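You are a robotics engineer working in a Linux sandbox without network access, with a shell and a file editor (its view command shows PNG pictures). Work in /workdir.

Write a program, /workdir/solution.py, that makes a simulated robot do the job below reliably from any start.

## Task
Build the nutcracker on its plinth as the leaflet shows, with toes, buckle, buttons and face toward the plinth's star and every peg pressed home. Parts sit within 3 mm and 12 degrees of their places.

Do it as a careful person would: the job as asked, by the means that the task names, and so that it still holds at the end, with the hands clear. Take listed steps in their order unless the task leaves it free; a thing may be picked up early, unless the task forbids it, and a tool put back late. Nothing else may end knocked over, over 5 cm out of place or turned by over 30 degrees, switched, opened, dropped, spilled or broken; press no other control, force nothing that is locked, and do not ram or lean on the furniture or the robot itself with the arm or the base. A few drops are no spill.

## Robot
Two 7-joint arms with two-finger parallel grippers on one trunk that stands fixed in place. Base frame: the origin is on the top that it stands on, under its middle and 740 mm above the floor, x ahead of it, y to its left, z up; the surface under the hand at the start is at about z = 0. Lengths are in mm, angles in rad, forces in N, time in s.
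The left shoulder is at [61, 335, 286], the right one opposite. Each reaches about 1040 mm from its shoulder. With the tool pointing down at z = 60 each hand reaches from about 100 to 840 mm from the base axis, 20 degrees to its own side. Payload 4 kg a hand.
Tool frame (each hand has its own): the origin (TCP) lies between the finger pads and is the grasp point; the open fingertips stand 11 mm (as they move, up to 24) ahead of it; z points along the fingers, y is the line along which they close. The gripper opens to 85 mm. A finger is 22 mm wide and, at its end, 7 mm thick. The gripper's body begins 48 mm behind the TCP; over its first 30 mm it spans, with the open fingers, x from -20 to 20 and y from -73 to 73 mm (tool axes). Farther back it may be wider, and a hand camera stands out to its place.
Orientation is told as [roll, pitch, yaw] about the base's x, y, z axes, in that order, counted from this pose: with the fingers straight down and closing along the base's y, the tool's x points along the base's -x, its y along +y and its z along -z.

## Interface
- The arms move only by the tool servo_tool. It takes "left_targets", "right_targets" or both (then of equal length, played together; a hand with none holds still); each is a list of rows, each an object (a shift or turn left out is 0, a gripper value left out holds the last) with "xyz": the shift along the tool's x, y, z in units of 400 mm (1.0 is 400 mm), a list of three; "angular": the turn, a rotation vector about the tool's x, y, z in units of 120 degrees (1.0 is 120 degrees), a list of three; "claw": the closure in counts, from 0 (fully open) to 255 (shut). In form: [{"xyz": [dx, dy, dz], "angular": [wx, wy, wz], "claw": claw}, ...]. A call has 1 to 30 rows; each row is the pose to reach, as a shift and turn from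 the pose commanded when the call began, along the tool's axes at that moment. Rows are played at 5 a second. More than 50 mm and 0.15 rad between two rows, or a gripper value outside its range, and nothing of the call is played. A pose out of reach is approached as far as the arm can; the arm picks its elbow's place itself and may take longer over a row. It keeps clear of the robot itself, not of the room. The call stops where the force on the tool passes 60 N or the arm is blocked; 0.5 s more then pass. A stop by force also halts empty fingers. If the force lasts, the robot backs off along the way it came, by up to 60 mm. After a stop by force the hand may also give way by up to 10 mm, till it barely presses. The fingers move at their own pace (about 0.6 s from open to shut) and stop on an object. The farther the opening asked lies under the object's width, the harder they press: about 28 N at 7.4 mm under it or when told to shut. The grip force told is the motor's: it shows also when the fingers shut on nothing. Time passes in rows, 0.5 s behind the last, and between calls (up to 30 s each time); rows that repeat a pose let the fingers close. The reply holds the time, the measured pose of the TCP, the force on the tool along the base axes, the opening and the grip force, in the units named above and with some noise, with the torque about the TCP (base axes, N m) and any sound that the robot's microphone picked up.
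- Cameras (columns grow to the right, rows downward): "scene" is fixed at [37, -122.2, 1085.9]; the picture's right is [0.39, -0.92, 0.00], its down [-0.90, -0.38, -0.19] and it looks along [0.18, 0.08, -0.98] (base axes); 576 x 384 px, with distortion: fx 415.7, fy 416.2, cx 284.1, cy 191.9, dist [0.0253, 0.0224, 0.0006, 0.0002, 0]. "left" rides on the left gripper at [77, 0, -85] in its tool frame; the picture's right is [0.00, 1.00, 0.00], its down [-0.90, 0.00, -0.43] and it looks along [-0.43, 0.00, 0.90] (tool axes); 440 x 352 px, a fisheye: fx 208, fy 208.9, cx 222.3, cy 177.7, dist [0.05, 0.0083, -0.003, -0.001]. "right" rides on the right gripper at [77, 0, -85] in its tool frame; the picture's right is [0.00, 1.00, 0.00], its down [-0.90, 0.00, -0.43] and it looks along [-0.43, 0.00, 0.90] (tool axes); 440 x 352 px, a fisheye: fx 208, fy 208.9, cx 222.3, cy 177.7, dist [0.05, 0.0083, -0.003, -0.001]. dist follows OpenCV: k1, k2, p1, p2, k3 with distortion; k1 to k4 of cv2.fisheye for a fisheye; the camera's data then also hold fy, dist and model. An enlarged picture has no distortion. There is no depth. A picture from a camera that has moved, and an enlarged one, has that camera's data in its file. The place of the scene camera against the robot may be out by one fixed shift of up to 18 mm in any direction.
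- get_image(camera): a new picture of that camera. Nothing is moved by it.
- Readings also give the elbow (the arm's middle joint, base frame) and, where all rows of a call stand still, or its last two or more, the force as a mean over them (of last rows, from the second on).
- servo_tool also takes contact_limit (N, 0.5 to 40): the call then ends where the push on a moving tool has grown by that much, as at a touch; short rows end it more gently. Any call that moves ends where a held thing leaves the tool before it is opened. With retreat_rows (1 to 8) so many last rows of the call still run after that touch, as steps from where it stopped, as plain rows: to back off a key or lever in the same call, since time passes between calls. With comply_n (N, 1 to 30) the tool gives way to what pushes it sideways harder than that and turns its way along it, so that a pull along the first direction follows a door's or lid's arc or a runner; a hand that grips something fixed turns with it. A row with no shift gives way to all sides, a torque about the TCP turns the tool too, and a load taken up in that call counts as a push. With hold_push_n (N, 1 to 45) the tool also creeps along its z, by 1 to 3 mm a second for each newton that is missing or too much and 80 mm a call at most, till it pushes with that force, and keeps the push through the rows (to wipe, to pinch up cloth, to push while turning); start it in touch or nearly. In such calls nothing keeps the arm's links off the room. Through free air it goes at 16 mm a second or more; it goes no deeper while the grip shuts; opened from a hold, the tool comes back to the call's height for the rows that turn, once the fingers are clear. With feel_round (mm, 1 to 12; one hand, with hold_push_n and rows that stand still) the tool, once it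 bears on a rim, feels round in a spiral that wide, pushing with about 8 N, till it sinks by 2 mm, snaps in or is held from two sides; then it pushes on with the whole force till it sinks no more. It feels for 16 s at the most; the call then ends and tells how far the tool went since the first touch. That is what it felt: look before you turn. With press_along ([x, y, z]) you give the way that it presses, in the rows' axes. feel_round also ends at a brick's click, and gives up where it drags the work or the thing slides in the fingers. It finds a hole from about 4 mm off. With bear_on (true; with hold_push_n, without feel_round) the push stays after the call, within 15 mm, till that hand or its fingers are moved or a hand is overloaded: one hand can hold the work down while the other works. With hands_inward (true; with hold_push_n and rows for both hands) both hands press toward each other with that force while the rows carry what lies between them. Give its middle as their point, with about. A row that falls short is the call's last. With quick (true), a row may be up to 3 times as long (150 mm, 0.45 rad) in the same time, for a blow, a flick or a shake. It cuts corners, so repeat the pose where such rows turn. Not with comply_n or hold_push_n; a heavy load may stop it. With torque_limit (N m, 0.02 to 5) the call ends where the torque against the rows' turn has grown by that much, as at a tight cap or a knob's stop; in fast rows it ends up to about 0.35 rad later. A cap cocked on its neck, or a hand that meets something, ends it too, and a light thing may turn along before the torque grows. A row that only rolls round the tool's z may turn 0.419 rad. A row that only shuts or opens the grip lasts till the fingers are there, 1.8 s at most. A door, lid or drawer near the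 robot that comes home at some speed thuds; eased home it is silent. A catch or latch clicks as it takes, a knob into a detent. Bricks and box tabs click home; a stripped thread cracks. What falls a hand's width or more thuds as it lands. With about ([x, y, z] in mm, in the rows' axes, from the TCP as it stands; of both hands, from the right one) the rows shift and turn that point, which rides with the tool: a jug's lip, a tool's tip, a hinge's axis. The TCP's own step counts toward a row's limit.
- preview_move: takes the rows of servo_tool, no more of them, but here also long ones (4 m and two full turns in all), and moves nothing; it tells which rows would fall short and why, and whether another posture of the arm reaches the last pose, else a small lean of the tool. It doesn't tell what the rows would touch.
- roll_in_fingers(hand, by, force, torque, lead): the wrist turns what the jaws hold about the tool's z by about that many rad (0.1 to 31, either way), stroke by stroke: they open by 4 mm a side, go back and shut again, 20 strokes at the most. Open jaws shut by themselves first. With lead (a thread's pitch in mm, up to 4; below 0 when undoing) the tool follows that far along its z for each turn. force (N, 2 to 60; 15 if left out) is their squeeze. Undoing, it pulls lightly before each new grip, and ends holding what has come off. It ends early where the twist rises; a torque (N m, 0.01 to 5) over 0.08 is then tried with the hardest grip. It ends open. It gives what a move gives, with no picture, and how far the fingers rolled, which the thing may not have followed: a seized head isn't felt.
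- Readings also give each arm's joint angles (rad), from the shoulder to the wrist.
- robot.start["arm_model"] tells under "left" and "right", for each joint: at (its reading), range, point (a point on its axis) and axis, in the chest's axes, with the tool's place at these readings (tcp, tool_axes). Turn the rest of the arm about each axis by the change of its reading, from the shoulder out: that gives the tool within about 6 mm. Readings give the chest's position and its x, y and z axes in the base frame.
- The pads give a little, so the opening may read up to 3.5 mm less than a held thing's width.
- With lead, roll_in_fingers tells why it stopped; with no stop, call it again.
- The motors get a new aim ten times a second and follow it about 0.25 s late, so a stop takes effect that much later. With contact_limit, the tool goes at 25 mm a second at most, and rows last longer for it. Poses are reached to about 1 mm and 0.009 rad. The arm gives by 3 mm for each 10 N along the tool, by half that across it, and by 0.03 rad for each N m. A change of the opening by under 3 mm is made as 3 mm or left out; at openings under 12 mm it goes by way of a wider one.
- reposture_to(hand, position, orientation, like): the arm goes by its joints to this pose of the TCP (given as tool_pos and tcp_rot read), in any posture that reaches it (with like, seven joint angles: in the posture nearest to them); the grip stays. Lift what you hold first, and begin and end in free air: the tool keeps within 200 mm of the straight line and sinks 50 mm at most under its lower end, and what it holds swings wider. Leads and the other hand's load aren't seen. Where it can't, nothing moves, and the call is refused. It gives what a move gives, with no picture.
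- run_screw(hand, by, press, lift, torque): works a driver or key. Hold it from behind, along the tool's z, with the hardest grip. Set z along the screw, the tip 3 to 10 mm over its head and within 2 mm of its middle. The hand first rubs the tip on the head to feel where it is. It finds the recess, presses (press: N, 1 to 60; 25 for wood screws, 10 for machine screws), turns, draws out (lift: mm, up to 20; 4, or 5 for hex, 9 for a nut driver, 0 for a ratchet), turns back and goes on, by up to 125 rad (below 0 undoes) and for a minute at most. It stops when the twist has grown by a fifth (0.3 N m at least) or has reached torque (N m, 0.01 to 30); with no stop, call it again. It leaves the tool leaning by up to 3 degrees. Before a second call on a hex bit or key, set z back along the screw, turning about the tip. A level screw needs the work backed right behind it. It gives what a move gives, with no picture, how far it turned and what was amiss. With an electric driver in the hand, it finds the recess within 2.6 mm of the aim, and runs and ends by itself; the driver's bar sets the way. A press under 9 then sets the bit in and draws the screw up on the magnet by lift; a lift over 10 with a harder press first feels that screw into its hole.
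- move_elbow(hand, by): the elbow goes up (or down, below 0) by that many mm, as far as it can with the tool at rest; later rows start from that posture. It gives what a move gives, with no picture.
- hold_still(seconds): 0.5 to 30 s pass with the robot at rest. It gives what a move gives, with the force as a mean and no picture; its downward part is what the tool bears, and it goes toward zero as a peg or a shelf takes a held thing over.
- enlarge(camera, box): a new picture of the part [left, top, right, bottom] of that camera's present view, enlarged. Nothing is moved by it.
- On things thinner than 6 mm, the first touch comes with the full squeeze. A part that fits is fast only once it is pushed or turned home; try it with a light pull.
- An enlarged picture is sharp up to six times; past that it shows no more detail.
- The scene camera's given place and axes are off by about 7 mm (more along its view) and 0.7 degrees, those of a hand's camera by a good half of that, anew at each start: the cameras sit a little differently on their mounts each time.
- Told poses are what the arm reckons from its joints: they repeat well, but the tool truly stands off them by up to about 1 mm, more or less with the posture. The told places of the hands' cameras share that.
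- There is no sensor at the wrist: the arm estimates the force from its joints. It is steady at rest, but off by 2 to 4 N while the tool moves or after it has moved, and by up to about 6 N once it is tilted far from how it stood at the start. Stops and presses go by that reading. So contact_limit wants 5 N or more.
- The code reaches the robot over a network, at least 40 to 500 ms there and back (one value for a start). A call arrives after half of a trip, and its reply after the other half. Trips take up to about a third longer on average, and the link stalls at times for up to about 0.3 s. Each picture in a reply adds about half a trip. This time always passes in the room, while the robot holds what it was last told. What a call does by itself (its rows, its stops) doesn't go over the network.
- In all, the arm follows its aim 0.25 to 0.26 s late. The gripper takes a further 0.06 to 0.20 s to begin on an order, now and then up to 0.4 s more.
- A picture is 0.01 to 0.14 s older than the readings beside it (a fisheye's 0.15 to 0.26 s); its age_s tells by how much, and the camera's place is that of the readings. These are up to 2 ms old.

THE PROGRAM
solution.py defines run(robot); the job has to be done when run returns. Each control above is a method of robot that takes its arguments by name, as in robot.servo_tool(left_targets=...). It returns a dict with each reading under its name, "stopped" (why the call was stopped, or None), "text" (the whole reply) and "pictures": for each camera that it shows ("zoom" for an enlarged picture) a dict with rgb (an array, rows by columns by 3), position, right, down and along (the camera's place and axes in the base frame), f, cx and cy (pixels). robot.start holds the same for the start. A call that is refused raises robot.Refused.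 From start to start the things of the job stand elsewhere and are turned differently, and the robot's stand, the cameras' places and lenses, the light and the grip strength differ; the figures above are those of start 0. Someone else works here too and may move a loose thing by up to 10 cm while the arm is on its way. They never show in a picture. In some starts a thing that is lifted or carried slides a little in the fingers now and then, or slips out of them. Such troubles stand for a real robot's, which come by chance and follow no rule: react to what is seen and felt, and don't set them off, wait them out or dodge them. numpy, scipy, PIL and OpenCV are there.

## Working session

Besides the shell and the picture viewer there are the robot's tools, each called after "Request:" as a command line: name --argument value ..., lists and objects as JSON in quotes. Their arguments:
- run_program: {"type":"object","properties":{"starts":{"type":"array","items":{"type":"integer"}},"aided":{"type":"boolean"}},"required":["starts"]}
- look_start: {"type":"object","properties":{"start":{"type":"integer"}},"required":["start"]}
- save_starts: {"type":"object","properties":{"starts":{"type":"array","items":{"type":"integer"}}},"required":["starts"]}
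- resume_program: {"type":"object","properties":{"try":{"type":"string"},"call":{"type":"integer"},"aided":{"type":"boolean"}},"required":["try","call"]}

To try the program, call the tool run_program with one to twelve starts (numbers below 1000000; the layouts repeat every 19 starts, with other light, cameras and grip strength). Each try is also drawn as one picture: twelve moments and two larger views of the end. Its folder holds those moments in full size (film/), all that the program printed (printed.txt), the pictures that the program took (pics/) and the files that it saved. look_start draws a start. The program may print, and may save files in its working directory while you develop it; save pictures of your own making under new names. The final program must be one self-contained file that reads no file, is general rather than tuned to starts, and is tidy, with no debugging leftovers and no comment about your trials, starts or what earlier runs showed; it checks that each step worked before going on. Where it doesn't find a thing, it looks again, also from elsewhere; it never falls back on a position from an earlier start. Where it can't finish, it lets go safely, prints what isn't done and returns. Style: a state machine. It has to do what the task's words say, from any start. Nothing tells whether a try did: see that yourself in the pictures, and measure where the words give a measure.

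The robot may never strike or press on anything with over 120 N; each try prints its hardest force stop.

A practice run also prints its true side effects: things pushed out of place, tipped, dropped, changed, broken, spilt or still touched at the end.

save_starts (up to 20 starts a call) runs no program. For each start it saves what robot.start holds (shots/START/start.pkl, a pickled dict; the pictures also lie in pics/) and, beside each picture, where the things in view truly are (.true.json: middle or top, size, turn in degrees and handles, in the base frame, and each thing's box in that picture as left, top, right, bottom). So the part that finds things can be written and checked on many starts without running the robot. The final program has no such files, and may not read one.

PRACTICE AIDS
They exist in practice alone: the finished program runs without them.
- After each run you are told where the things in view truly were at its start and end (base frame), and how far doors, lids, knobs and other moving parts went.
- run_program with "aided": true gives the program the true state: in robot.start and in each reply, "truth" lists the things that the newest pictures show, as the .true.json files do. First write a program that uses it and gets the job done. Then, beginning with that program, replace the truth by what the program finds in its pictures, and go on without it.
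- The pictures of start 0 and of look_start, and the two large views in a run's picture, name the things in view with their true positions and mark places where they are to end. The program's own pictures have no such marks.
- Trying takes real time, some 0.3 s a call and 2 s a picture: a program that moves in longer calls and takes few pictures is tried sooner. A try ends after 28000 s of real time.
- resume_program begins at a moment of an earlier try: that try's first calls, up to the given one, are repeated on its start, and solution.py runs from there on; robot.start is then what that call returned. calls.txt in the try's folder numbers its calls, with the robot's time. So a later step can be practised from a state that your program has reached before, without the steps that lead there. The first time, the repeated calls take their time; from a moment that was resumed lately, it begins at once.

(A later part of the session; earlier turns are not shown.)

```bash
cd /workdir/dev; cat p4_arm.py; cat p2c_search.py
```

```text
# ---------------------------------------------------------------- moving an arm

TALL_HEIGHT = 275.0     # a hand on its way stays over the leaflet and the figure till those are found,
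LOOSE_HEIGHT = 88.0     # always over any part that may lie or stand about,
WAY_GAP = 14.0          # and so far from all that is known
GIVE, TWIST_GIVE = 0.15, 3e-5       # the arm's give: mm for each N (twice that along the tool), rad for each N mm
OVER_FINGERS = pose_of(rot=turn_about("x", -13))    # a camera turned so sees its target clear of the fingers


class Setback(Exception):
    """A step did not work out."""


class Refusal(Setback):
    """The robot would not do a call."""


class NoWay(Setback):
    """No way through the air is clear."""


class FigureLost(Setback):
    """The plinth has to be found again."""


class Link:
    """The robot's controls and its newest readings."""

    def __init__(self, robot):
        self.robot, self.readings, self.snaps = robot, dict(robot.start), 0

    def call(self, control, **arguments):
        try:
            reply = getattr(self.robot, control)(**arguments)
        except self.robot.Refused as refusal:
            raise Refusal(f"{control} was refused: {refusal}") from refusal
        self.readings.update(reply)
        self.snaps += any(sound in str(reply.get("heard")) for sound in ("snap", "click"))
        return reply


class Arm:
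    """One arm with its hand, its camera and what it holds."""

    def __init__(self, link, hand):
        start = link.robot.start
        self.link, self.hand, self.other = link, hand, None
        self.chain = Chain(start["arm_model"][hand], start["chest position"])
        self.mirror = np.array([1, np.sign(self.chain.shoulder[1]), 1])
        self.lens, self.mount, self.calibrated = start["pictures"][hand], CAMERA_MOUNT, False
        self.aim, self.settled, self.way_back = self.pose, True, []
        self.load, self.grip, self.held_width = None, None, 0.0
        self.floor, self.parked, self.random = TALL_HEIGHT, None, np.random.default_rng(1)
        self.refused = np.full((1, 7), np.inf)

    @property
    def pose(self):
        rot = Rotation.from_euler("xyz", self.link.readings[self.hand + "_tcp_rot"]).as_matrix()
        return pose_of(self.link.readings[self.hand + "_tool_pos"], rot @ FINGERS_DOWN)

    @property
    def joints(self):
        return np.array(self.link.readings[self.hand + "_joint angles"])

    @property
    def width(self):
        return float(np.clip(self.link.readings[self.hand + "_grip_width"], 0, 85))

    @property
    def force(self):
        return np.array(self.link.readings[self.hand + "_force"])

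    def bodies(self, joints=None):
        """The hand, the upper arm and the forearm, in the present posture or another."""
        tool, points, _ = self.chain.forward(self.joints if joints is None else joints)
        return [Body(hand_shape(round(self.width)), self.pose if joints is None else tool)] + [
            Body(limb_shape(round(length)), pose_of(points[k], frame_along(points[k + 2] - points[k])))
            for k, length in zip((1, 3), self.chain.lengths)]

    def held(self):
        return [Body(self.load, self.pose @ self.grip)] if self.load else []

    def balls(self):
        """Balls in the tool's frame that fill the hand and its load."""
        return balls_for([self.width], self.load, self.grip[None] if self.load else None)[0]

    def way_gaps(self, obstacles, tools, balls):
        """The room that the hand has at these poses on a way through the air."""
        lowest = (carry(tools, balls[..., :3])[..., 2] - balls[..., 3]).min(-1)
        return np.minimum(gaps_at(obstacles, tools, balls), lowest - self.floor + WAY_GAP)

    def limb_gaps(self, obstacles, joints):
        """The room that the limbs have in these postures; there is none in those that were refused."""
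        unlike = np.abs(joints[:, None] - self.refused)[..., :6].max(2).min(1)
        return np.minimum(self.chain.limb_gaps(obstacles, joints), unlike * 100)

    def posture_gaps(self, obstacles, joints):
        return np.minimum(self.way_gaps(obstacles, self.chain.forward(joints)[0], self.balls()),
                          self.limb_gaps(obstacles, joints))

    def climb(self, obstacles, tools, balls):
        """The poses raised till they are in free air, slanting off the arm's own base where that is near,
        and the least gap on the way up."""
        tools, least, low = tools.copy(), np.full(len(tools), FAR), np.arange(len(tools))
        outward = (tools[:, :3, 3] - self.chain.shoulder) * (1, 1, 0)
        slants = np.linalg.norm(outward, axis=1) < 150
        for number in range(24):
            low = low[self.way_gaps(obstacles, tools[low], balls[low]) < WAY_GAP + 5]
            if not len(low):
                break
            least[low] = np.minimum(least[low], gaps_at(obstacles, tools[low], balls[low, :len(hand_balls(0))]))
            for k in [low[slants[low]]] if number > 1 and slants[low].any() else []:
                least[k] = np.minimum(least[k], gaps_at(obstacles, tools[k], balls[k]) + 3)
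            tools[low, :3, 3] += 15 * UP + 8 * unit(outward[low]) * slants[low, None]
        least[low] = 0
        return tools, least

    def postures(self, obstacles, inner, *outers):
        """For straight ways from inner poses to outer ones: the best postures at all of these, and their cost."""
        first, fine = self.chain.refine(inner[:, None], self.chain.sketch(inner, (0, 25, -25, 50, -50)), 4)
        joints = np.repeat(first[:, :, None], 1 + len(outers), 2)
        costs = np.where(fine, np.array([0, 0.3, 0.3, 1, 1] * 2) + 0.03 * np.abs(first - self.joints).sum(-1), np.inf)
        worst = np.zeros(costs.shape)
        for number, poses in enumerate((inner, *outers)):
            which, kind = np.nonzero(np.isfinite(costs + worst))
            if len(which):
                there, fine = self.chain.refine(poses[which], first[which, kind], 6 if number else 1)
                joints[which, kind, number], gaps = there, self.limb_gaps(obstacles, there)
                cost = (np.maximum(40 - gaps, 0) / 40 + self.chain.strain(there)
                        + np.maximum(np.abs(there - first[which, kind]).max(1) - 0.6, 0) * 4)
                worst[which, kind] = np.maximum(worst[which, kind], np.where(fine & (gaps > WAY_GAP), cost, np.inf))
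        return joints[np.arange(len(inner)), (costs + worst).argmin(1)], (costs + worst).min(1)

    def route(self, obstacles, goal):
        """Postures that lead from the present one to the goal, the hand kept low and clear."""
        start, gaps = self.joints, functools.partial(self.posture_gaps, obstacles)
        blends = start + (goal - start) * np.linspace(0, 1, 5)[:, None]
        raised = shifted(self.chain.forward(blends)[0], UP * np.reshape((40, 100, 180, 300), (-1, 1, 1)))
        raised, fine = self.chain.refine(raised, np.broadcast_to(blends, (4, 5, 7)), 8)
        upright = blends * (1, 0, 1, 0, 1, 1, 1) + (0, 0, 0, 1.2, 0, 0, 0)
        others = np.concatenate([raised[fine], upright])
        others = np.concatenate([others] + [others + self.random.normal(0, s, others.shape) for s in (0.2, 0.4, 0.6)])
        others = others[(self.chain.leeway(others).min(1) > 0.1) & (gaps(others) > WAY_GAP)]
        nodes = np.concatenate([[start, goal], others])
        needed = min(WAY_GAP, gaps(nodes[:2]).min() - 2)
        costs = np.linalg.norm((nodes[:, None] - nodes) * (1, 1.5, 1, 1.5, 0.5, 0.7, 0.3), axis=2) + 0.1
        checked = set()
        for _ in range(400):
            lengths, before = dijkstra(costs, indices=0, return_predecessors=True)
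            if np.isinf(lengths[1]):
                break
            path = [1]
            while path[0]:
                path.insert(0, before[path[0]])
            for a, b in zip(path, path[1:]):
                if (a, b) not in checked:
                    checked.add((a, b))
                    count = int(np.abs(nodes[b] - nodes[a]) @ (25, 30, 20, 25, 15, 15, 6)) + 3
                    if gaps(np.linspace(nodes[a], nodes[b], count)).min() < needed:
                        costs[a, b] = costs[b, a] = np.inf
                        break
            else:
                return nodes[path]
        raise NoWay("no clear way")

    def hop(self, start, goal, pose=None):
        """Goes by the joints from one posture to another, by halves if that is far, sags or is refused."""
        tools = self.chain.forward(np.linspace(start, goal, 7))[0]
        pose, heights, span = tools[-1] if pose is None else pose, tools[:, 2, 3], np.abs(goal - start).max()
        if span < 1.0 and heights.min() > min(heights[0], heights[-1]) - 25:
            try:
                reply = self.link.call(
                    "reposture_to", hand=self.hand, position=pose[:3, 3].tolist(), like=goal.tolist(),
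                    orientation=Rotation.from_matrix(pose[:3, :3] @ FINGERS_DOWN).as_euler("xyz").tolist())
            except Refusal:
                if span < 0.4:
                    self.refused = np.vstack([self.refused, goal])
                    raise
            else:
                self.aim, self.settled = pose, False
                if reply["stopped"] or gap_between(self.pose, pose)[0] > 5:
                    self.aim = self.pose
                    raise Setback(f"the way was blocked: {reply['stopped']}")
                return
        self.hop(start, (start + goal) / 2)
        self.hop((start + goal) / 2, goal, pose)

    def travel(self, obstacles, pose, joints):
        """Goes through the air to a pose in this posture."""
        lack = WAY_GAP - self.way_gaps([], self.aim[None], self.balls())[0]
        if lack > 2:
            self.go(shifted(self.aim, UP * (lack + 4)), 12)
        nodes = self.route(obstacles, joints)
        stops = np.concatenate([nodes[:1]] + [np.linspace(a, b, int(np.abs(b - a).max()) + 2)[1:]
                                              for a, b in zip(nodes, nodes[1:])])
        for number in range(1, len(stops)):
            self.hop(stops[number - 1], stops[number], pose if number == len(stops) - 1 else None)
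            if self.emptied():
                raise Setback("it slipped out of the fingers")

    def emptied(self):
        """Whether the fingers have shut on the place of their load."""
        return bool(self.load) and self.width < self.held_width - 5

    def slide(self, goal, step=25.0, rest=0, claw=None, **limits):
        """Moves the tool straight to a pose. Tells whether nothing stopped it."""
        start, self.settled = self.aim, False
        twist = np.r_[goal[:3, 3] - start[:3, 3], rotvec_of(goal[:3, :3] @ start[:3, :3].T)]
        far = np.linalg.norm(twist[:3])
        count = int(max(far / step, np.linalg.norm(twist[3:]) / 0.1)) + 1
        poses = nudged(start, twist * np.minimum(np.arange(1, count + rest + 1) / count, 1)[:, None], start[:3, 3])
        for batch in np.array_split(poses, -(-len(poses) // 30)):
            rows = [dict(xyz=(row[:3, 3] / 400).tolist(), angular=(rotvec_of(row[:3, :3]) / np.radians(120)).tolist(),
                         **({} if claw is None else {"claw": claw})) for row in inverse(self.aim) @ batch]
            reply = self.link.call("servo_tool", **{self.hand + "_targets": rows}, **limits)
            self.aim = batch[-1]
            if reply["stopped"]:
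                share = np.clip((self.pose[:3, 3] - start[:3, 3]) @ twist[:3] / (far ** 2 + 1e-9), 0, 1)
                self.aim = nudged(start, twist * share, start[:3, 3])
                return False
        return True

    def go(self, goal, step=25.0, **limits):
        """Moves the tool straight to a pose through free air."""
        went = self.slide(goal, step, **limits)
        far, angle = gap_between(self.pose, goal)
        if not went or far > 3 or angle > 2:
            self.aim = self.aim if not went else self.pose
            raise Setback("the hand fell short" if went else "the hand met something")

    def enter(self, goal, step=5.0):
        """Moves gently among things, and remembers the way back."""
        self.way_back.append(self.aim)
        self.go(goal, step, contact_limit=9)

    def push(self, home, point, most):
        """Pushes down toward a pose of the tool, harder by steps, allowing for the arm's give under a force
        that acts at a point. Ends at the most force, at somewhat more than a snap took, or past that pose."""
        give = np.r_[GIVE * (UP + home[2, 2] * home[:3, 2]), TWIST_GIVE * np.cross(point - home[:3, 3], UP)]
        snaps, level, unloaded = self.link.snaps, self.pose[2, 3], self.force[2]
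        for _ in range(32):
            force = self.force[2] - unloaded
            if self.link.snaps > snaps:
                snaps, most = self.link.snaps, max(force, 5) + 7
            if force > most or self.pose[2, 3] < home[2, 3] - 2.5:
                return
            level -= 1.2
            twist = -give * (self.pose[2, 3] - level) / give[2]
            twist[2] = level - home[2, 3]
            if not self.slide(nudged(home, twist, home[:3, 3])):
                return

    def withdraw(self):
        while self.way_back:
            self.slide(self.way_back.pop(), 12)

    def relax(self):
        """Stops pushing, without moving."""
        self.slide(self.pose, rest=1)

    def open_to(self, width):
        claw = np.interp(width, (0, 12, 39, 62, 85), (255, 208, 140, 74, 0))
        self.slide(self.aim, rest=3, claw=int(round(claw)))

    def photograph(self, point, radius):
        """An enlarged picture of what lies within a radius of a point."""
        if not self.settled:
            self.link.call("hold_still", seconds=0.5)
            self.settled = True
        local = carry(inverse(self.pose @ self.mount), point)
        off_axis = np.arctan2(np.hypot(*local[:2]), local[2])
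        bent = off_axis * np.polyval([*self.lens["dist"][::-1], 1], off_axis ** 2)
        middle = (self.lens["cx"], self.lens["cy"]) + unit(local[:2]) * bent * self.lens["f"]
        size = np.array(self.lens["rgb"].shape[1::-1])
        half = int(np.clip(self.lens["f"] * np.arctan(radius / np.linalg.norm(local)), size[0] / 12, size[1] / 2 - 1))
        middle = np.clip(np.round(middle), half, size - half).astype(int)
        reply = self.link.call("enlarge", camera=self.hand, box=[*(middle - half).tolist(), *(middle + half).tolist()])
        return View(reply["pictures"]["zoom"], self.pose @ self.mount, self.bodies() + self.other.bodies())

    def vantage(self, obstacles, hiders, target, offsets, costs):
        """The best pose and posture to look at a target from one of these offsets."""
        lines = target + offsets[:, None] * np.linspace(0.09, 1, 24)[:, None]
        costs = np.repeat(costs + np.maximum(12 - clearance(hiders, lines, 0), 0) * 0.5, 12)
        cameras = pose_of(target + offsets, frame_along(-offsets))[:, None] @ pose_of(
            rot=turn_about("z", np.arange(0, 360, 30))) @ OVER_FINGERS
        tools = (cameras @ inverse(self.mount)).reshape(-1, 4, 4)
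        least, best = np.inf, None
        for some in np.array_split(np.argsort(costs), len(costs) // 400 + 1):
            some = some[(costs[some] < least - 0.5) & (self.way_gaps(obstacles, tools[some], self.balls()) > WAY_GAP + 10)]
            if len(some):
                joints, strain = self.postures(obstacles, tools[some])
                limbs = limbs_at(self.chain.forward(joints[:, 0])[1])[:, :, None]
                in_sight = np.linalg.norm(limbs - lines[some // 12, None], axis=-1).min((1, 2))
                totals = (costs[some] + strain + 0.15 * np.abs(joints[:, 0] - self.joints).sum(1)
                          + np.maximum(130 - in_sight, 0) / 20)
                if totals.min() < least:
                    least, best = totals.min(), (tools[some[totals.argmin()]], joints[totals.argmin(), 0])
        if not best:
            raise Setback("no place to look from")
        return best


def ways_up(azimuths, elevations):
    """Unit vectors for all pairs of these angles (degrees), with the angles of each."""
    azimuth, elevation = (a.ravel() for a in np.meshgrid(azimuths, elevations))
    return (turn_about("z", azimuth) @ turn_about("y", -elevation))[..., 0], azimuth, elevation


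# ---------------------------------------------------------------- searching for poses

class Witness:
    """Views that vouch for poses of a shape by its paints, given the rest of the scene."""

    def __init__(self, views, scene):
        self.views, self.evidence = views, [view.evidence(scene) for view in views]

    def weigh(self, shape, poses, count):
        """For each pose: the log odds summed over the area that shows, and that area (square mm)."""
        points, normals, paints, patch = shape.skin(count)
        points, normals = np.float32(points.T), np.float32(normals.T)
        total, shown = np.zeros(len(poses)), np.zeros(len(poses))
        centres = carry(poses, shape.centre)
        for view, (odds, depth) in zip(self.views, self.evidence):
            far = np.linalg.norm(centres - view.eye, axis=1)
            near = np.nonzero(view.inside(view.project(centres), -view.f * shape.radius / far.min()))[0]
            if not len(near):
                continue
            seen = np.float32(inverse(view.pose) @ poses[near])
            local = seen[:, :3, :3] @ points + seen[:, :3, 3:]
            x, y, z = local[:, 0], local[:, 1], np.maximum(local[:, 2], 20)
            length = np.sqrt(x * x + y * y + z * z)
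            column = np.floor((x / z * view.f + view.middle[0] + 0.5) / 2).astype(np.int32)
            row = np.floor((y / z * view.f + view.middle[1] + 0.5) / 2).astype(np.int32)
            inside = (column >= 0) & (column < depth.shape[1]) & (row >= 0) & (row < depth.shape[0])
            index = (row * depth.shape[1] + column) * inside
            facing = np.maximum(-np.sum((seen[:, :3, :3] @ normals) * local, 1), 0) / length
            area = facing * (inside & (length < depth.ravel()[index] + 3)) * (np.median(far[near]) / length) ** 2
            total[near] += patch * np.sum(area * odds.ravel()[index * odds.shape[2] + paints], 1)
            shown[near] += patch * area.sum(1)
        return total, shown

    def standing_out(self, points, paints):
        """Whether one of these paints shows at each point in all views that see it, and in some."""
        least = np.full(len(points), np.inf)
        for view, (odds, depth) in zip(self.views, self.evidence):
            pixels = view.project(points)
            column, row = np.clip((pixels + 0.5) // 2, 0, view.size // 2 - 1).astype(int).T
            sees = view.inside(pixels) & (np.linalg.norm(points - view.eye, axis=1) < depth[row, column] + 3)
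            best = cv2.dilate(cv2.blur(odds[..., paints].max(-1), (3, 3)), np.ones((5, 5), np.uint8))
            least[sees] = np.minimum(least, best[row, column])[sees]
        return np.isfinite(least) & (least > 0.7)

    def search(self, shape, seeds, spread, keep=12, settle=None, rounds=9):
        """Climbs from the best of the seeds by random steps of about the spread (six values, mm and
        degrees, base axes). Returns the poses reached and their scores, best first."""
        random = np.random.default_rng(len(seeds))
        scores = np.concatenate([self.weigh(shape, batch, 60)[0]
                                 for batch in np.array_split(seeds, len(seeds) // 4000 + 1)])
        poses = seeds[distinct(shape, seeds, scores, keep, max(spread[:3]) * 1.5)]
        for number in range(rounds):
            steps = random.normal(size=(len(poses), 30, 6)) * spread * 0.78 ** number
            steps *= random.random(steps.shape) < 0.6
            steps[..., 3:] = np.radians(steps[..., 3:])
            steps[:, 0] = 0
            tried = nudged(poses[:, None], steps, carry(poses, shape.centre)[:, None]).reshape(-1, 4, 4)
            tried = settle(shape, tried) if settle else tried
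            scores = self.weigh(shape, tried, 200 if number < rounds - 3 else 700)[0].reshape(len(poses), -1)
            poses, scores = tried.reshape(-1, 30, 4, 4)[np.arange(len(poses)), scores.argmax(1)], scores.max(1)
            order = np.argsort(-scores)[:max(3, len(poses) * 3 // 4) if number > 1 else None]
            poses, scores = poses[order], scores[order]
        return poses, scores


Trial = collections.namedtuple("Trial", "body score share quality")


def judge(witness, scene, shape, pose, slack=(4, 4, 4, 8, 8, 8)):
    """Fits a shape by its edges from a rough pose, and weighs edges and paints together."""
    body = Body(shape, pose)
    hits, count = fit([copy.copy(view) for view in witness.views], [body], [slack], scene,
                      view_slack=(0.5, 0.1))[0][0].sum(0)
    (odds,), (area,) = witness.weigh(shape, body.pose[None], 700)
    return Trial(body, odds + 14 * (hits - 0.3 * count), hits / (count + 10), odds / (area + 30))


def distinct(shape, poses, scores, count, apart):
    """The numbers of the best poses that differ from each other."""
    order = np.argsort(-scores)[:3000]
    marks = carry(poses[order], shape.centre + np.vstack([np.eye(3), -np.eye(3)]) * min(shape.radius, 60) / 2)
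    chosen, free = [], np.ones(len(order), bool)
    while free.any() and len(chosen) < count:
        chosen.append(free.argmax())
        free &= np.linalg.norm(marks - marks[chosen[-1]], axis=2).max(1) > apart
    return order[chosen]


@functools.lru_cache(None)
def resting_turns(shape):
    """Rotations in which a shape can lie or stand on a level top, all yaws included."""
    hull = ConvexHull(shape.corners)
    middle = shape.skin(200)[0].mean(0)
    downs = hull.equations[:, :3]
    heights = -(downs @ middle + hull.equations[:, 3])
    feet = middle + downs * heights[:, None]
    spans = np.linalg.norm(np.ptp(shape.corners[hull.simplices], axis=1), axis=1)
    steady = ((feet @ downs.T + hull.equations[:, 3]).max(1) < 0.05) & (spans > 0.45 * heights)
    chosen = []
    for down in downs[steady][np.argsort(heights[steady])]:
        if all(degrees_between(down, other) > 35 for other in chosen):
            chosen.append(down)
    lying = np.swapaxes(frame_along(-np.array(chosen)), 1, 2)
    return (turn_about("z", np.arange(0, 360, 20))[:, None] @ lying).reshape(-1, 3, 3)


@functools.lru_cache(None)
def resting_heights(shape):
    """How high a shape's centre is in each of those rotations."""
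    return -((shape.corners - shape.centre) @ resting_turns(shape)[:, 2].T).min(0)


def poses_at(shape, centres, turns):
    """The shape with its centre at each of the places, in each of the rotations."""
    return pose_of(centres[:, None] - turns @ shape.centre, turns).reshape(-1, 4, 4)
```

```bash
cd /workdir/dev; cat p6_plan.py
```

```text
# ---------------------------------------------------------------- grasps

WIDE_SPARE, NARROW_SPARE = 13.0, 9.0    # how much wider than a part the hand opens
GRASP = np.dtype([("tool", float, (4, 4)), ("width", float), ("back", float), ("cost", float), ("aside", float),
                  ("family", int)])


def pad_holds(points, normals, trim, step):
    """Where the pads can hold a skin that is given in the tool's axes, with its small trimmings apart:
    the TCP's place, the width between the pads, how poor a hold it is, and the middle of the touch."""
    x, y, z = np.float32(points[np.abs(normals[:, 1]) > 0.4].T)
    slant_x, facing, slant_z = normals[np.abs(normals[:, 1]) > 0.4].T
    across, tip = (np.float32(a.reshape(-1, 1)) for a in np.meshgrid(
        np.arange(x.min() // 3 - 2, x.max() / 3 + 3) * 3, np.arange(z.min() + 4, z.max() + 24, step)))
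    inside = np.minimum(11 - np.abs(x - across), 18.75 - np.abs(z - tip + 18.75))
    some = (inside > 1).sum(1) > 8
    across, tip, inside = across[some], tip[some], inside[some]
    trimmed = (np.abs(trim[:, 0] - across) < 12) & (np.abs(trim[:, 2] - tip + 18.75) < 20)
    sides, costs = [], 0
    for side in (1, -1):
        face = np.where(inside > -1.5, side * y, -99).max(1)
        touch = np.float32((inside > 0.8) & (side * y > face[:, None] - 0.6) & (side * facing > 0.93))
        count, *sums = (touch @ np.c_[np.ones(len(x)), x, z, x * x + z * z, slant_x, slant_z]).T
        middle = np.transpose(sums[:2]) / (count[:, None] + 1e-9)
        spread = np.sqrt(np.maximum(sums[2] / (count + 1e-9) - np.sum(middle ** 2, 1), 0.01))
        proud = np.where(trimmed, side * trim[:, 1], -99).max(1, initial=-99) - face
        shallow = np.maximum(4 - np.sum(touch * inside, 1) / (count + 1e-9), 0)
        slope = np.maximum(np.hypot(*sums[3:]) / (count + 1e-9) - 0.06, 0)
        costs = costs + np.where(count > 2, 3.5 / (spread + 0.7) + 0.25 * np.maximum(proud - 1, 0) + 0.25 * shallow
                                 + (slope / 0.035) ** 2, np.inf)
        sides.append((face, middle, spread))
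    (front, front_middle, front_spread), (rear, rear_middle, rear_spread) = sides
    costs[np.linalg.norm(front_middle - rear_middle, axis=1) > 1 + 0.4 * np.minimum(front_spread, rear_spread)] = np.inf
    costs += np.linalg.norm(front_middle - np.c_[across, tip - 16], axis=1) / 40
    widths = np.clip(front + rear, 0, 85)
    middles = np.c_[front_middle[:, 0], (front - rear) / 2, front_middle[:, 1]]
    return np.c_[across, middles[:, 1], tip[:, 0] - fingertip(widths)], widths, costs, middles


@functools.lru_cache(None)
def pad_skin(shape):
    """Points and normals of a shape without its trimmings, and the trimmings' corners."""
    large = [solid for solid in shape.solids if solid.volume > 300 or solid.paint == PAINT["wood"]]
    trim = [solid.corners for solid in shape.solids if solid not in large]
    return *Shape(large).skin(1500)[:2], np.concatenate(trim + [np.zeros((0, 3))])


@functools.lru_cache(None)
def grasps_across(shape, way):
    """Tool poses in a shape's frame at which the hand holds it, closing level at this angle to its y axis."""
    (points, normals, trim), found = pad_skin(shape), []
    for tilt in range(-135, 136, 15):
        rot = turn_about("z", way) @ turn_about("y", tilt) @ FINGERS_DOWN
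        places, widths, costs, middles = pad_holds(points @ rot, normals @ rot, trim @ rot, min(2.5, shape.radius / 15))
        costs += (np.linalg.norm((middles @ rot.T)[:, :2], axis=1) / 20) ** 2
        fine = (costs < 5) & (widths < 85 - WIDE_SPARE)
        if fine.any():
            grasps = np.zeros(fine.sum(), GRASP)
            grasps["tool"], grasps["width"] = pose_of(places[fine] @ rot.T, rot), widths[fine]
            x, _, z = (points @ rot).T
            nearest = np.where(np.abs(x - places[fine, :1]) < 16, z, np.inf).min(1)
            grasps["back"] = places[fine, 2] + fingertip(widths[fine]) + 12 - nearest
            grasps["cost"], grasps["family"] = costs[fine], tilt
            behind = balls_for(widths[fine])[:, hand_balls(0)[:, 3] > 7]
            found.append(grasps[gaps_at([Body(shape, np.eye(4))], grasps["tool"], behind) > 1])
    return np.concatenate(found + [np.zeros(0, GRASP)])


def grasps_for(part, rot):
    """The grasps on a part in this rotation at which the fingers close about level."""
    ways = np.arange(0, 180, 30 if part.symmetric else 15)
    if abs(rot[2, 2]) < 0.95:
        level = round(np.degrees(np.arctan2(rot[2, 1], rot[2, 0]))) % 180
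        ways = np.unique(np.append(level + np.array([-20, 0, 20]), [] if part.symmetric else [0, 90]))
    found = []
    for way, flip in itertools.product(ways[np.abs((rot @ turn_about("z", ways))[:, 2, 1]) < 0.6], (0, 180)):
        grasps = grasps_across(part.shape, 0 if part.symmetric else way).copy()
        grasps["tool"] = (pose_of(rot=turn_about("z", way * part.symmetric)) @ grasps["tool"]
                          @ pose_of(rot=turn_about("z", flip)))
        grasps["family"] += 1000 * len(found)
        camera_aside = np.linalg.norm((grasps["tool"] @ CAMERA_MOUNT)[:, :2, 3], axis=1)
        grasps["cost"] += np.maximum(50 - camera_aside, 0) / 40
        found.append(grasps[leaning(pose_of(rot=rot) @ grasps["tool"]) < 1.5])
    return np.concatenate(found)


def rough_grasps(body):
    """Grasps from above at any yaw, round whatever of a lying part comes between the pads."""
    points, found = carry(body.pose, body.shape.skin(200)[0]), []
    middle = np.append(points[:, :2].mean(0), points[:, 2].min() + 4)
    for family, (yaw, lean) in enumerate(itertools.product(range(0, 360, 15), (0, -20, 20))):
        rot = turn_about("z", yaw) @ turn_about("y", lean) @ FINGERS_DOWN
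        x, y, z = ((points - middle) @ rot).T
        for across in np.arange(-4, 5) * body.shape.radius / 8:
            between = y[np.abs(x - across) < 12.5]
            if len(between) > 20:
                width = min(np.ptp(between), 85)
                place = middle + rot @ (across, between.min() + width / 2, -fingertip(width))
                place[2] += abs(rot[2, 0]) * 11 - rot[2, 0] * across
                found.append((inverse(body.pose) @ pose_of(place, rot), width, 12 - z.min(),
                              abs(across) / body.shape.radius * 8 + width / 15, 0, family))
    return np.array(found, GRASP)


def grasp_held(arm):
    """The grasp in which an arm holds its load, as a list of one."""
    x, _, z = carry(arm.grip, pad_skin(arm.load)[0]).T
    back = fingertip(arm.width) + 12 - z[np.abs(x) < 16].min(initial=0)
    return np.array([(inverse(arm.grip), arm.held_width, back, 0, 0, 0)], GRASP)


def leaning(tools):
    """What it costs to work with the fingers so far from straight down."""
    return (degrees_between(tools[..., :3, 2], -UP) / 70) ** 2


def close_costs(obstacles, poses, grasps, spare, rise=0.0, lenience=0.0):
    """What the tightness costs at these grasps on parts at these poses: shut, rising, opened and backing off."""
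    tools = poses @ grasps["tool"]
    gaps = np.where(leaning(tools) < 2.5, FAR, 0.0)
    stops = [(0, 0, up) for up in np.arange(0, rise + 1, 14)] + [(spare, share, 0) for share in (0, 0.35, 0.7, 1)]
    for wider, share, up in stops:
        k = np.nonzero(gaps > 1.5)[0]
        if len(k):
            there = shifted(backed(tools[k], grasps["back"][k] * share), UP * up)
            gaps[k] = np.minimum(gaps[k], gaps_at(obstacles, there, balls_for(grasps["width"][k] + wider)) + lenience)
    return tightness(gaps) + leaning(tools)


def tip_costs(obstacles, poses, grasps, spare):
    """The same, quickly, from the fingertips' corners alone."""
    tools, corners = poses @ grasps["tool"], np.ones((len(grasps), 4, 4))
    corners[..., 0], corners[..., 3] = (-10.5, -10.5, 10.5, 10.5), 0.6
    corners[..., 1] = (grasps["width"][:, None] + spare + 13) / 2 * (-1, 1, -1, 1)
    corners[..., 2] = fingertip(grasps["width"][:, None]) - 0.5
    return tightness(gaps_at(obstacles, tools, corners)) + leaning(tools)


def best_of_families(costs, families, count):
    """The numbers of the cheapest member of each family, for so many families."""
    order = np.argsort(costs)[:np.isfinite(costs).sum()]
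    return order[np.sort(np.unique(families[order], return_index=True)[1])][:count]


Way = collections.namedtuple("Way", "inner loaded empty joints cost")


def ways_to(arm, obstacles, shape, poses, grasps, spare, leads=0.0, lenience=0.0):
    """The arm's ways to grasps on parts at these poses: the tool's pose there and where it is
    in free air with the part and without it, the postures at all three, and the cost."""
    inner = poses @ grasps["tool"]
    loaded, loaded_gaps = arm.climb(obstacles, shifted(inner, leads),
                                    balls_for(grasps["width"], shape, inverse(grasps["tool"])))
    empty, empty_gaps = arm.climb(obstacles, backed(inner, grasps["back"] + 10), balls_for(grasps["width"] + spare))
    joints, costs = arm.postures(obstacles, inner, loaded, empty)
    costs += np.maximum(-inner[:, 1, 3] * arm.mirror[1], 0) / 150
    return Way(inner, loaded, empty, joints, costs + tightness(np.minimum(loaded_gaps, empty_gaps) + lenience) / 3)


def laid(shape, rot):
    """The pose in which a shape, so turned, touches the ground with its centre over the origin."""
    return pose_of(-rot @ shape.centre * (1, 1, 0) - UP * (shape.corners @ rot[2]).min(), rot)


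def toppling_to(shape, rot):
    """Poses on the ground, rolled about the shape's axis, from which it falls into this rotation."""
    rolls = [[laid(shape, rot @ turn_about("z", way * roll)) for roll in (0, 15, 30, 45, 55)] for way in (-1, 1)]
    return [poses[3] for poses in rolls if np.diff(carry(np.array(poses), shape.skin(200)[0].mean(0))[:, 2]).min() > 0.5]


Goal = collections.namedtuple("Goal", "pose lead cost seat")
Plan = collections.namedtuple("Plan", "cost arm grasp spare goal pick place")


def cheapest(plans):
    return min(filter(None, plans), key=lambda plan: plan.cost, default=None)


class Planner:
    """Chooses the hand, the grasp and the goal for a part, the idle arm taken to be parked."""

    def __init__(self, room):
        self.room, self.random, self.rests = room, np.random.default_rng(2), []

    def hopeful(self, costs, count):
        """The numbers of so many cheap candidates, with some chance for dearer ones."""
        return np.argsort(costs + self.random.random(len(costs)) * 2.5)[:min(count, np.isfinite(costs).sum())]

    def takeable(self, part, pose, obstacles, spare, count):
        """Grasps for which there is room on a part at a pose, and their costs.
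        Where room is short, the hand may stand to one side of a part that lies."""
        grasps = grasps_for(part, pose[:3, :3])
        if spare < WIDE_SPARE and abs(pose[2, 2]) < 0.95:
            grasps = np.tile(grasps, 3)
            grasps["aside"] = np.repeat((0, -4, 4), len(grasps) // 3)
            grasps["tool"] = shifted(grasps["tool"], grasps["tool"][:, :3, 1] * grasps["aside"][:, None])
            grasps["cost"] += np.abs(grasps["aside"]) / 4
        grasps = grasps[self.hopeful(grasps["cost"] + tip_costs(obstacles, pose, grasps, spare), count)]
        costs = grasps["cost"] + close_costs(obstacles, pose, grasps, spare)
        return grasps[np.isfinite(costs)], costs[np.isfinite(costs)]

    def seats(self, part):
        figure = self.room.figure.pose
        return [Goal(figure @ pose_of(seat, turn_about("z", spin)), figure[:3, :3] @ part.leads[0], 0.0, seat)
                for seat in part.seats for spin in (range(0, 360, 15) if part.symmetric else [0])]

    def free_spots(self, part, count):
        """Level places apart from each other, with room to lay a part down and take it again."""
        room, obstacles = self.room, self.room.obstacles([part.body])[1:]
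        spots = grid_over((170, 520), (-540, 540), 15).reshape(-1, 3)
        spots[:, 2] = room.top_under(spots)
        rim = spots[:, None] + ways_up(np.arange(0, 360, 30), [0])[0] * (min(part.shape.radius, 45) + 18)
        things = [body for body in obstacles if body not in room.boards]
        merits = (clearance(obstacles, rim + UP * (FAR + 10), 0) + np.minimum(clearance(things, spots[:, None], 0), FAR)
                  + np.minimum(clearance(things, rim, 0), 25) * 3 - 10 * np.ptp(room.top_under(rim), axis=1)
                  - np.linalg.norm(np.abs(spots) - (350, 170, 0), axis=1) / 10 + self.random.random(len(spots)) * 8)
        chosen = []
        while len(chosen) < count and merits.max() > 60:
            chosen.append(spots[merits.argmax()])
            merits[np.linalg.norm(spots - chosen[-1], axis=1) < 90] = 0
        return chosen

    def resting_places(self, part, arms):
        """Poses to lay a part down in so that it can be taken for its seat from where it comes to rest."""
        room, seats, goals = self.room, self.seats(part)[::4 if part.symmetric else 1], []
        obstacles, spots = room.obstacles([part.body]), self.free_spots(part, 5)
        turns = [rot for rot in [part.body.pose[:3, :3], *np.split(resting_turns(part.shape), 18)[0]]
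                 if abs(rot[2, 2]) < 0.45 or (part.shape is WAIST and rot[2, 2] > 0.99)]
        for rot in turns[:2 if part.symmetric else None]:
            lying = laid(part.shape, rot)
            grasps, costs = self.takeable(part, shifted(lying, (300, 0, 0)), [room.table], WIDE_SPARE, 600)
            onward = np.array([costs + close_costs(obstacles, seat.pose, grasps, NARROW_SPARE, seat.lead[2])
                               for seat in seats]).ravel()
            k, g = np.divmod(best_of_families(onward, np.tile(grasps["family"], len(seats)), 12), max(len(grasps), 1))
            if not len(g):
                continue
            seated = np.array([seat.pose for seat in seats])[k] @ grasps["tool"][g]
            onward = onward[k * len(grasps) + g] + [arm.postures(obstacles, seated)[1] for arm in arms]
            releases = [lying, *toppling_to(part.shape, rot)]
            for spot in spots:
                places = pose_of(spot, turn_about("z", np.arange(0, 360, 30)))
                tools = (places[:, None] @ lying @ grasps["tool"][g]).reshape(-1, 4, 4)
                taking = np.array([arm.postures(obstacles, tools)[1] for arm in arms]) + tightness(
                    gaps_at(obstacles, tools, hand_balls(50)[hand_balls(50)[:, 3] > 7]) - 5)
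                costs = (onward[:, None] + taking.reshape(len(arms), len(places), -1)).min((0, 2))
                goals += [Goal(place @ pose, UP * 12, 2 + cost + 2 * (pose is not lying), None)
                          for pose in releases for place, cost in zip(places, costs) if np.isfinite(cost)]
        return goals

    def choose(self, part, arm, goals, grasps, costs, spare=None):
        """The cheapest plan for an arm to bring a part to a goal by one of these grasps, or None.
        Without a spare opening, the part is in the hand already."""
        if not len(grasps) or not goals:
            return None
        obstacles, lenience = self.room.obstacles([part.body]), 0.0 if spare else 2.0
        around, pick = obstacles + arm.other.bodies(arm.other.parked[1]), None
        poses, leads, extras = (np.array(column) for column in list(zip(*goals))[:3])

        def picks(chosen):
            return ways_to(arm, around, part.shape, part.body.pose, grasps[chosen], spare)

        hopes = costs
        if spare:
            firsts = best_of_families(costs, grasps["family"], len(grasps))
            by_family = dict(zip(grasps["family"][firsts], np.minimum(picks(firsts).cost, 10)))
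            hopes = costs + [by_family[family] for family in grasps["family"]]
        g, k = (index.ravel() for index in np.indices((len(grasps), len(goals))))
        tilts = np.einsum("kd,gd->gk", poses[:, 2, :3], grasps["tool"][:, :3, 2]).ravel()
        pairs = self.hopeful(hopes[g] + extras[k] + 1.5 * tilts + 20 * np.maximum(tilts - 0.3, 0), 9000)
        g, k = g[pairs], k[pairs]
        hopes = hopes[g] + extras[k] + arm.chain.reach_costs(poses[k] @ grasps["tool"][g])
        pairs = self.hopeful(hopes, 4000)
        g, k = g[pairs], k[pairs]
        close = close_costs(obstacles, poses[k], grasps[g], NARROW_SPARE, leads[0, 2], lenience)
        pairs = best_of_families(hopes[pairs] + close, grasps["family"][g] * len(goals) + k, 200)
        if not len(pairs):
            return None
        g, k = g[pairs], k[pairs]
        place = ways_to(arm, around, part.shape, poses[k], grasps[g], NARROW_SPARE, leads[k], lenience)
        costs = costs[g] + extras[k] + close[pairs] + place.cost
        if spare:
            taken, index = np.unique(g, return_inverse=True)
            pick = Way(*(column[index] for column in picks(taken)))
            costs += pick.cost + (WIDE_SPARE - spare) / 5
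        n = costs.argmin()
        pick, place = (way and Way(*(column[n] for column in way)) for way in (pick, place))
        return Plan(costs[n], arm, grasps[g[n]], spare, goals[k[n]], pick, place) if np.isfinite(costs[n]) else None

    def plan(self, part, arms):
        """Straight to the seat if that is easy, else by way of laying the part down, or None."""
        plans, obstacles, holding = [], self.room.obstacles([part.body]), [arm for arm in arms if arm.load]
        self.rests = self.rests if holding else []
        for direct, enough in ((True, 8), (False, 14)):
            if not direct and not self.rests:
                self.rests = self.resting_places(part, arms)
            goals = self.seats(part) if direct else self.rests
            plans += [self.choose(part, arm, goals, grasp_held(arm), np.zeros(1)) for arm in holding]
            for spare in () if holding else (WIDE_SPARE, NARROW_SPARE):
                if not any(plan and plan.cost < enough for plan in plans):
                    grasps, costs = self.takeable(part, part.body.pose, obstacles, spare, 4000)
                    plans += [self.choose(part, arm, goals, grasps, costs, spare) for arm in arms]
            if any(plan and plan.cost < 10 for plan in plans):
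                break
        self.rests = self.rests if any(plans) else []
        return cheapest(plans)

    def freeing(self, part, arms):
        """A plan that only takes a part, anyhow, out of a place where no proper grasp suits, or None."""
        obstacles, grasps = self.room.obstacles([part.body]), rough_grasps(part.body)
        costs = grasps["cost"] + close_costs(obstacles, part.body.pose, grasps, NARROW_SPARE)
        fine = np.isfinite(costs) & (grasps["width"] < 85 - NARROW_SPARE)
        return cheapest([self.choose(part, arm, [Goal(part.body.pose, UP, 0.0, None)], grasps[fine], costs[fine],
                                     NARROW_SPARE) for arm in arms])

    def putting_away(self, part, arm):
        """A plan to lower what a hand holds onto any free spot, the fingers down, or None."""
        tools, balls = pose_of(rot=turn_about("z", np.arange(0, 360, 30)) @ FINGERS_DOWN), arm.balls()
        reach = (balls[:, 2] + balls[:, 3]).max() + 3
        goals = [Goal(shifted(tool, spot + UP * reach) @ arm.grip, UP, 0.0, None)
                 for spot in self.free_spots(part, 8) for tool in tools]
        return self.choose(part, arm, goals, grasp_held(arm), np.zeros(1))

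    def pressing(self, part, arm, opening):
        """The cost of putting an arm's fingertips on a part's crown, the tool's pose there,
        that in free air above, and the postures at both."""
        leans = [0] if part.crown_peg else [0, -15, 15]
        turns = (turn_about("z", np.arange(0, 360, 15))[:, None] @ turn_about("y", leans) @ FINGERS_DOWN).reshape(-1, 3, 3)
        tips = turns @ (0, 3.5 if part.shape in (PLUME, STAFF) else 0, fingertip(part.crown_peg))
        inner = pose_of(carry(part.body.pose, part.crown) - tips, turns)
        obstacles, balls = self.room.obstacles([part.body]), balls_for(np.full(len(inner), opening))
        around = obstacles + arm.other.bodies(arm.other.parked[1])
        outer, gaps = arm.climb(around + [part.body], shifted(inner, UP * 15), balls)
        joints, costs = arm.postures(around, inner, outer)
        costs += (tightness(np.minimum(gaps, gaps_at(obstacles, shifted(inner, -UP * 6), balls) + 3))
                  + 60 * leaning(inner) + 0.15 * np.abs(joints[:, 1] - arm.joints).sum(1)
                  + part.crown_peg * (turns[:, :, 1] @ self.room.figure.pose[:3, 0]) ** 2)
        best = costs.argmin()
        return costs[best], inner[best], outer[best], joints[best]
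```

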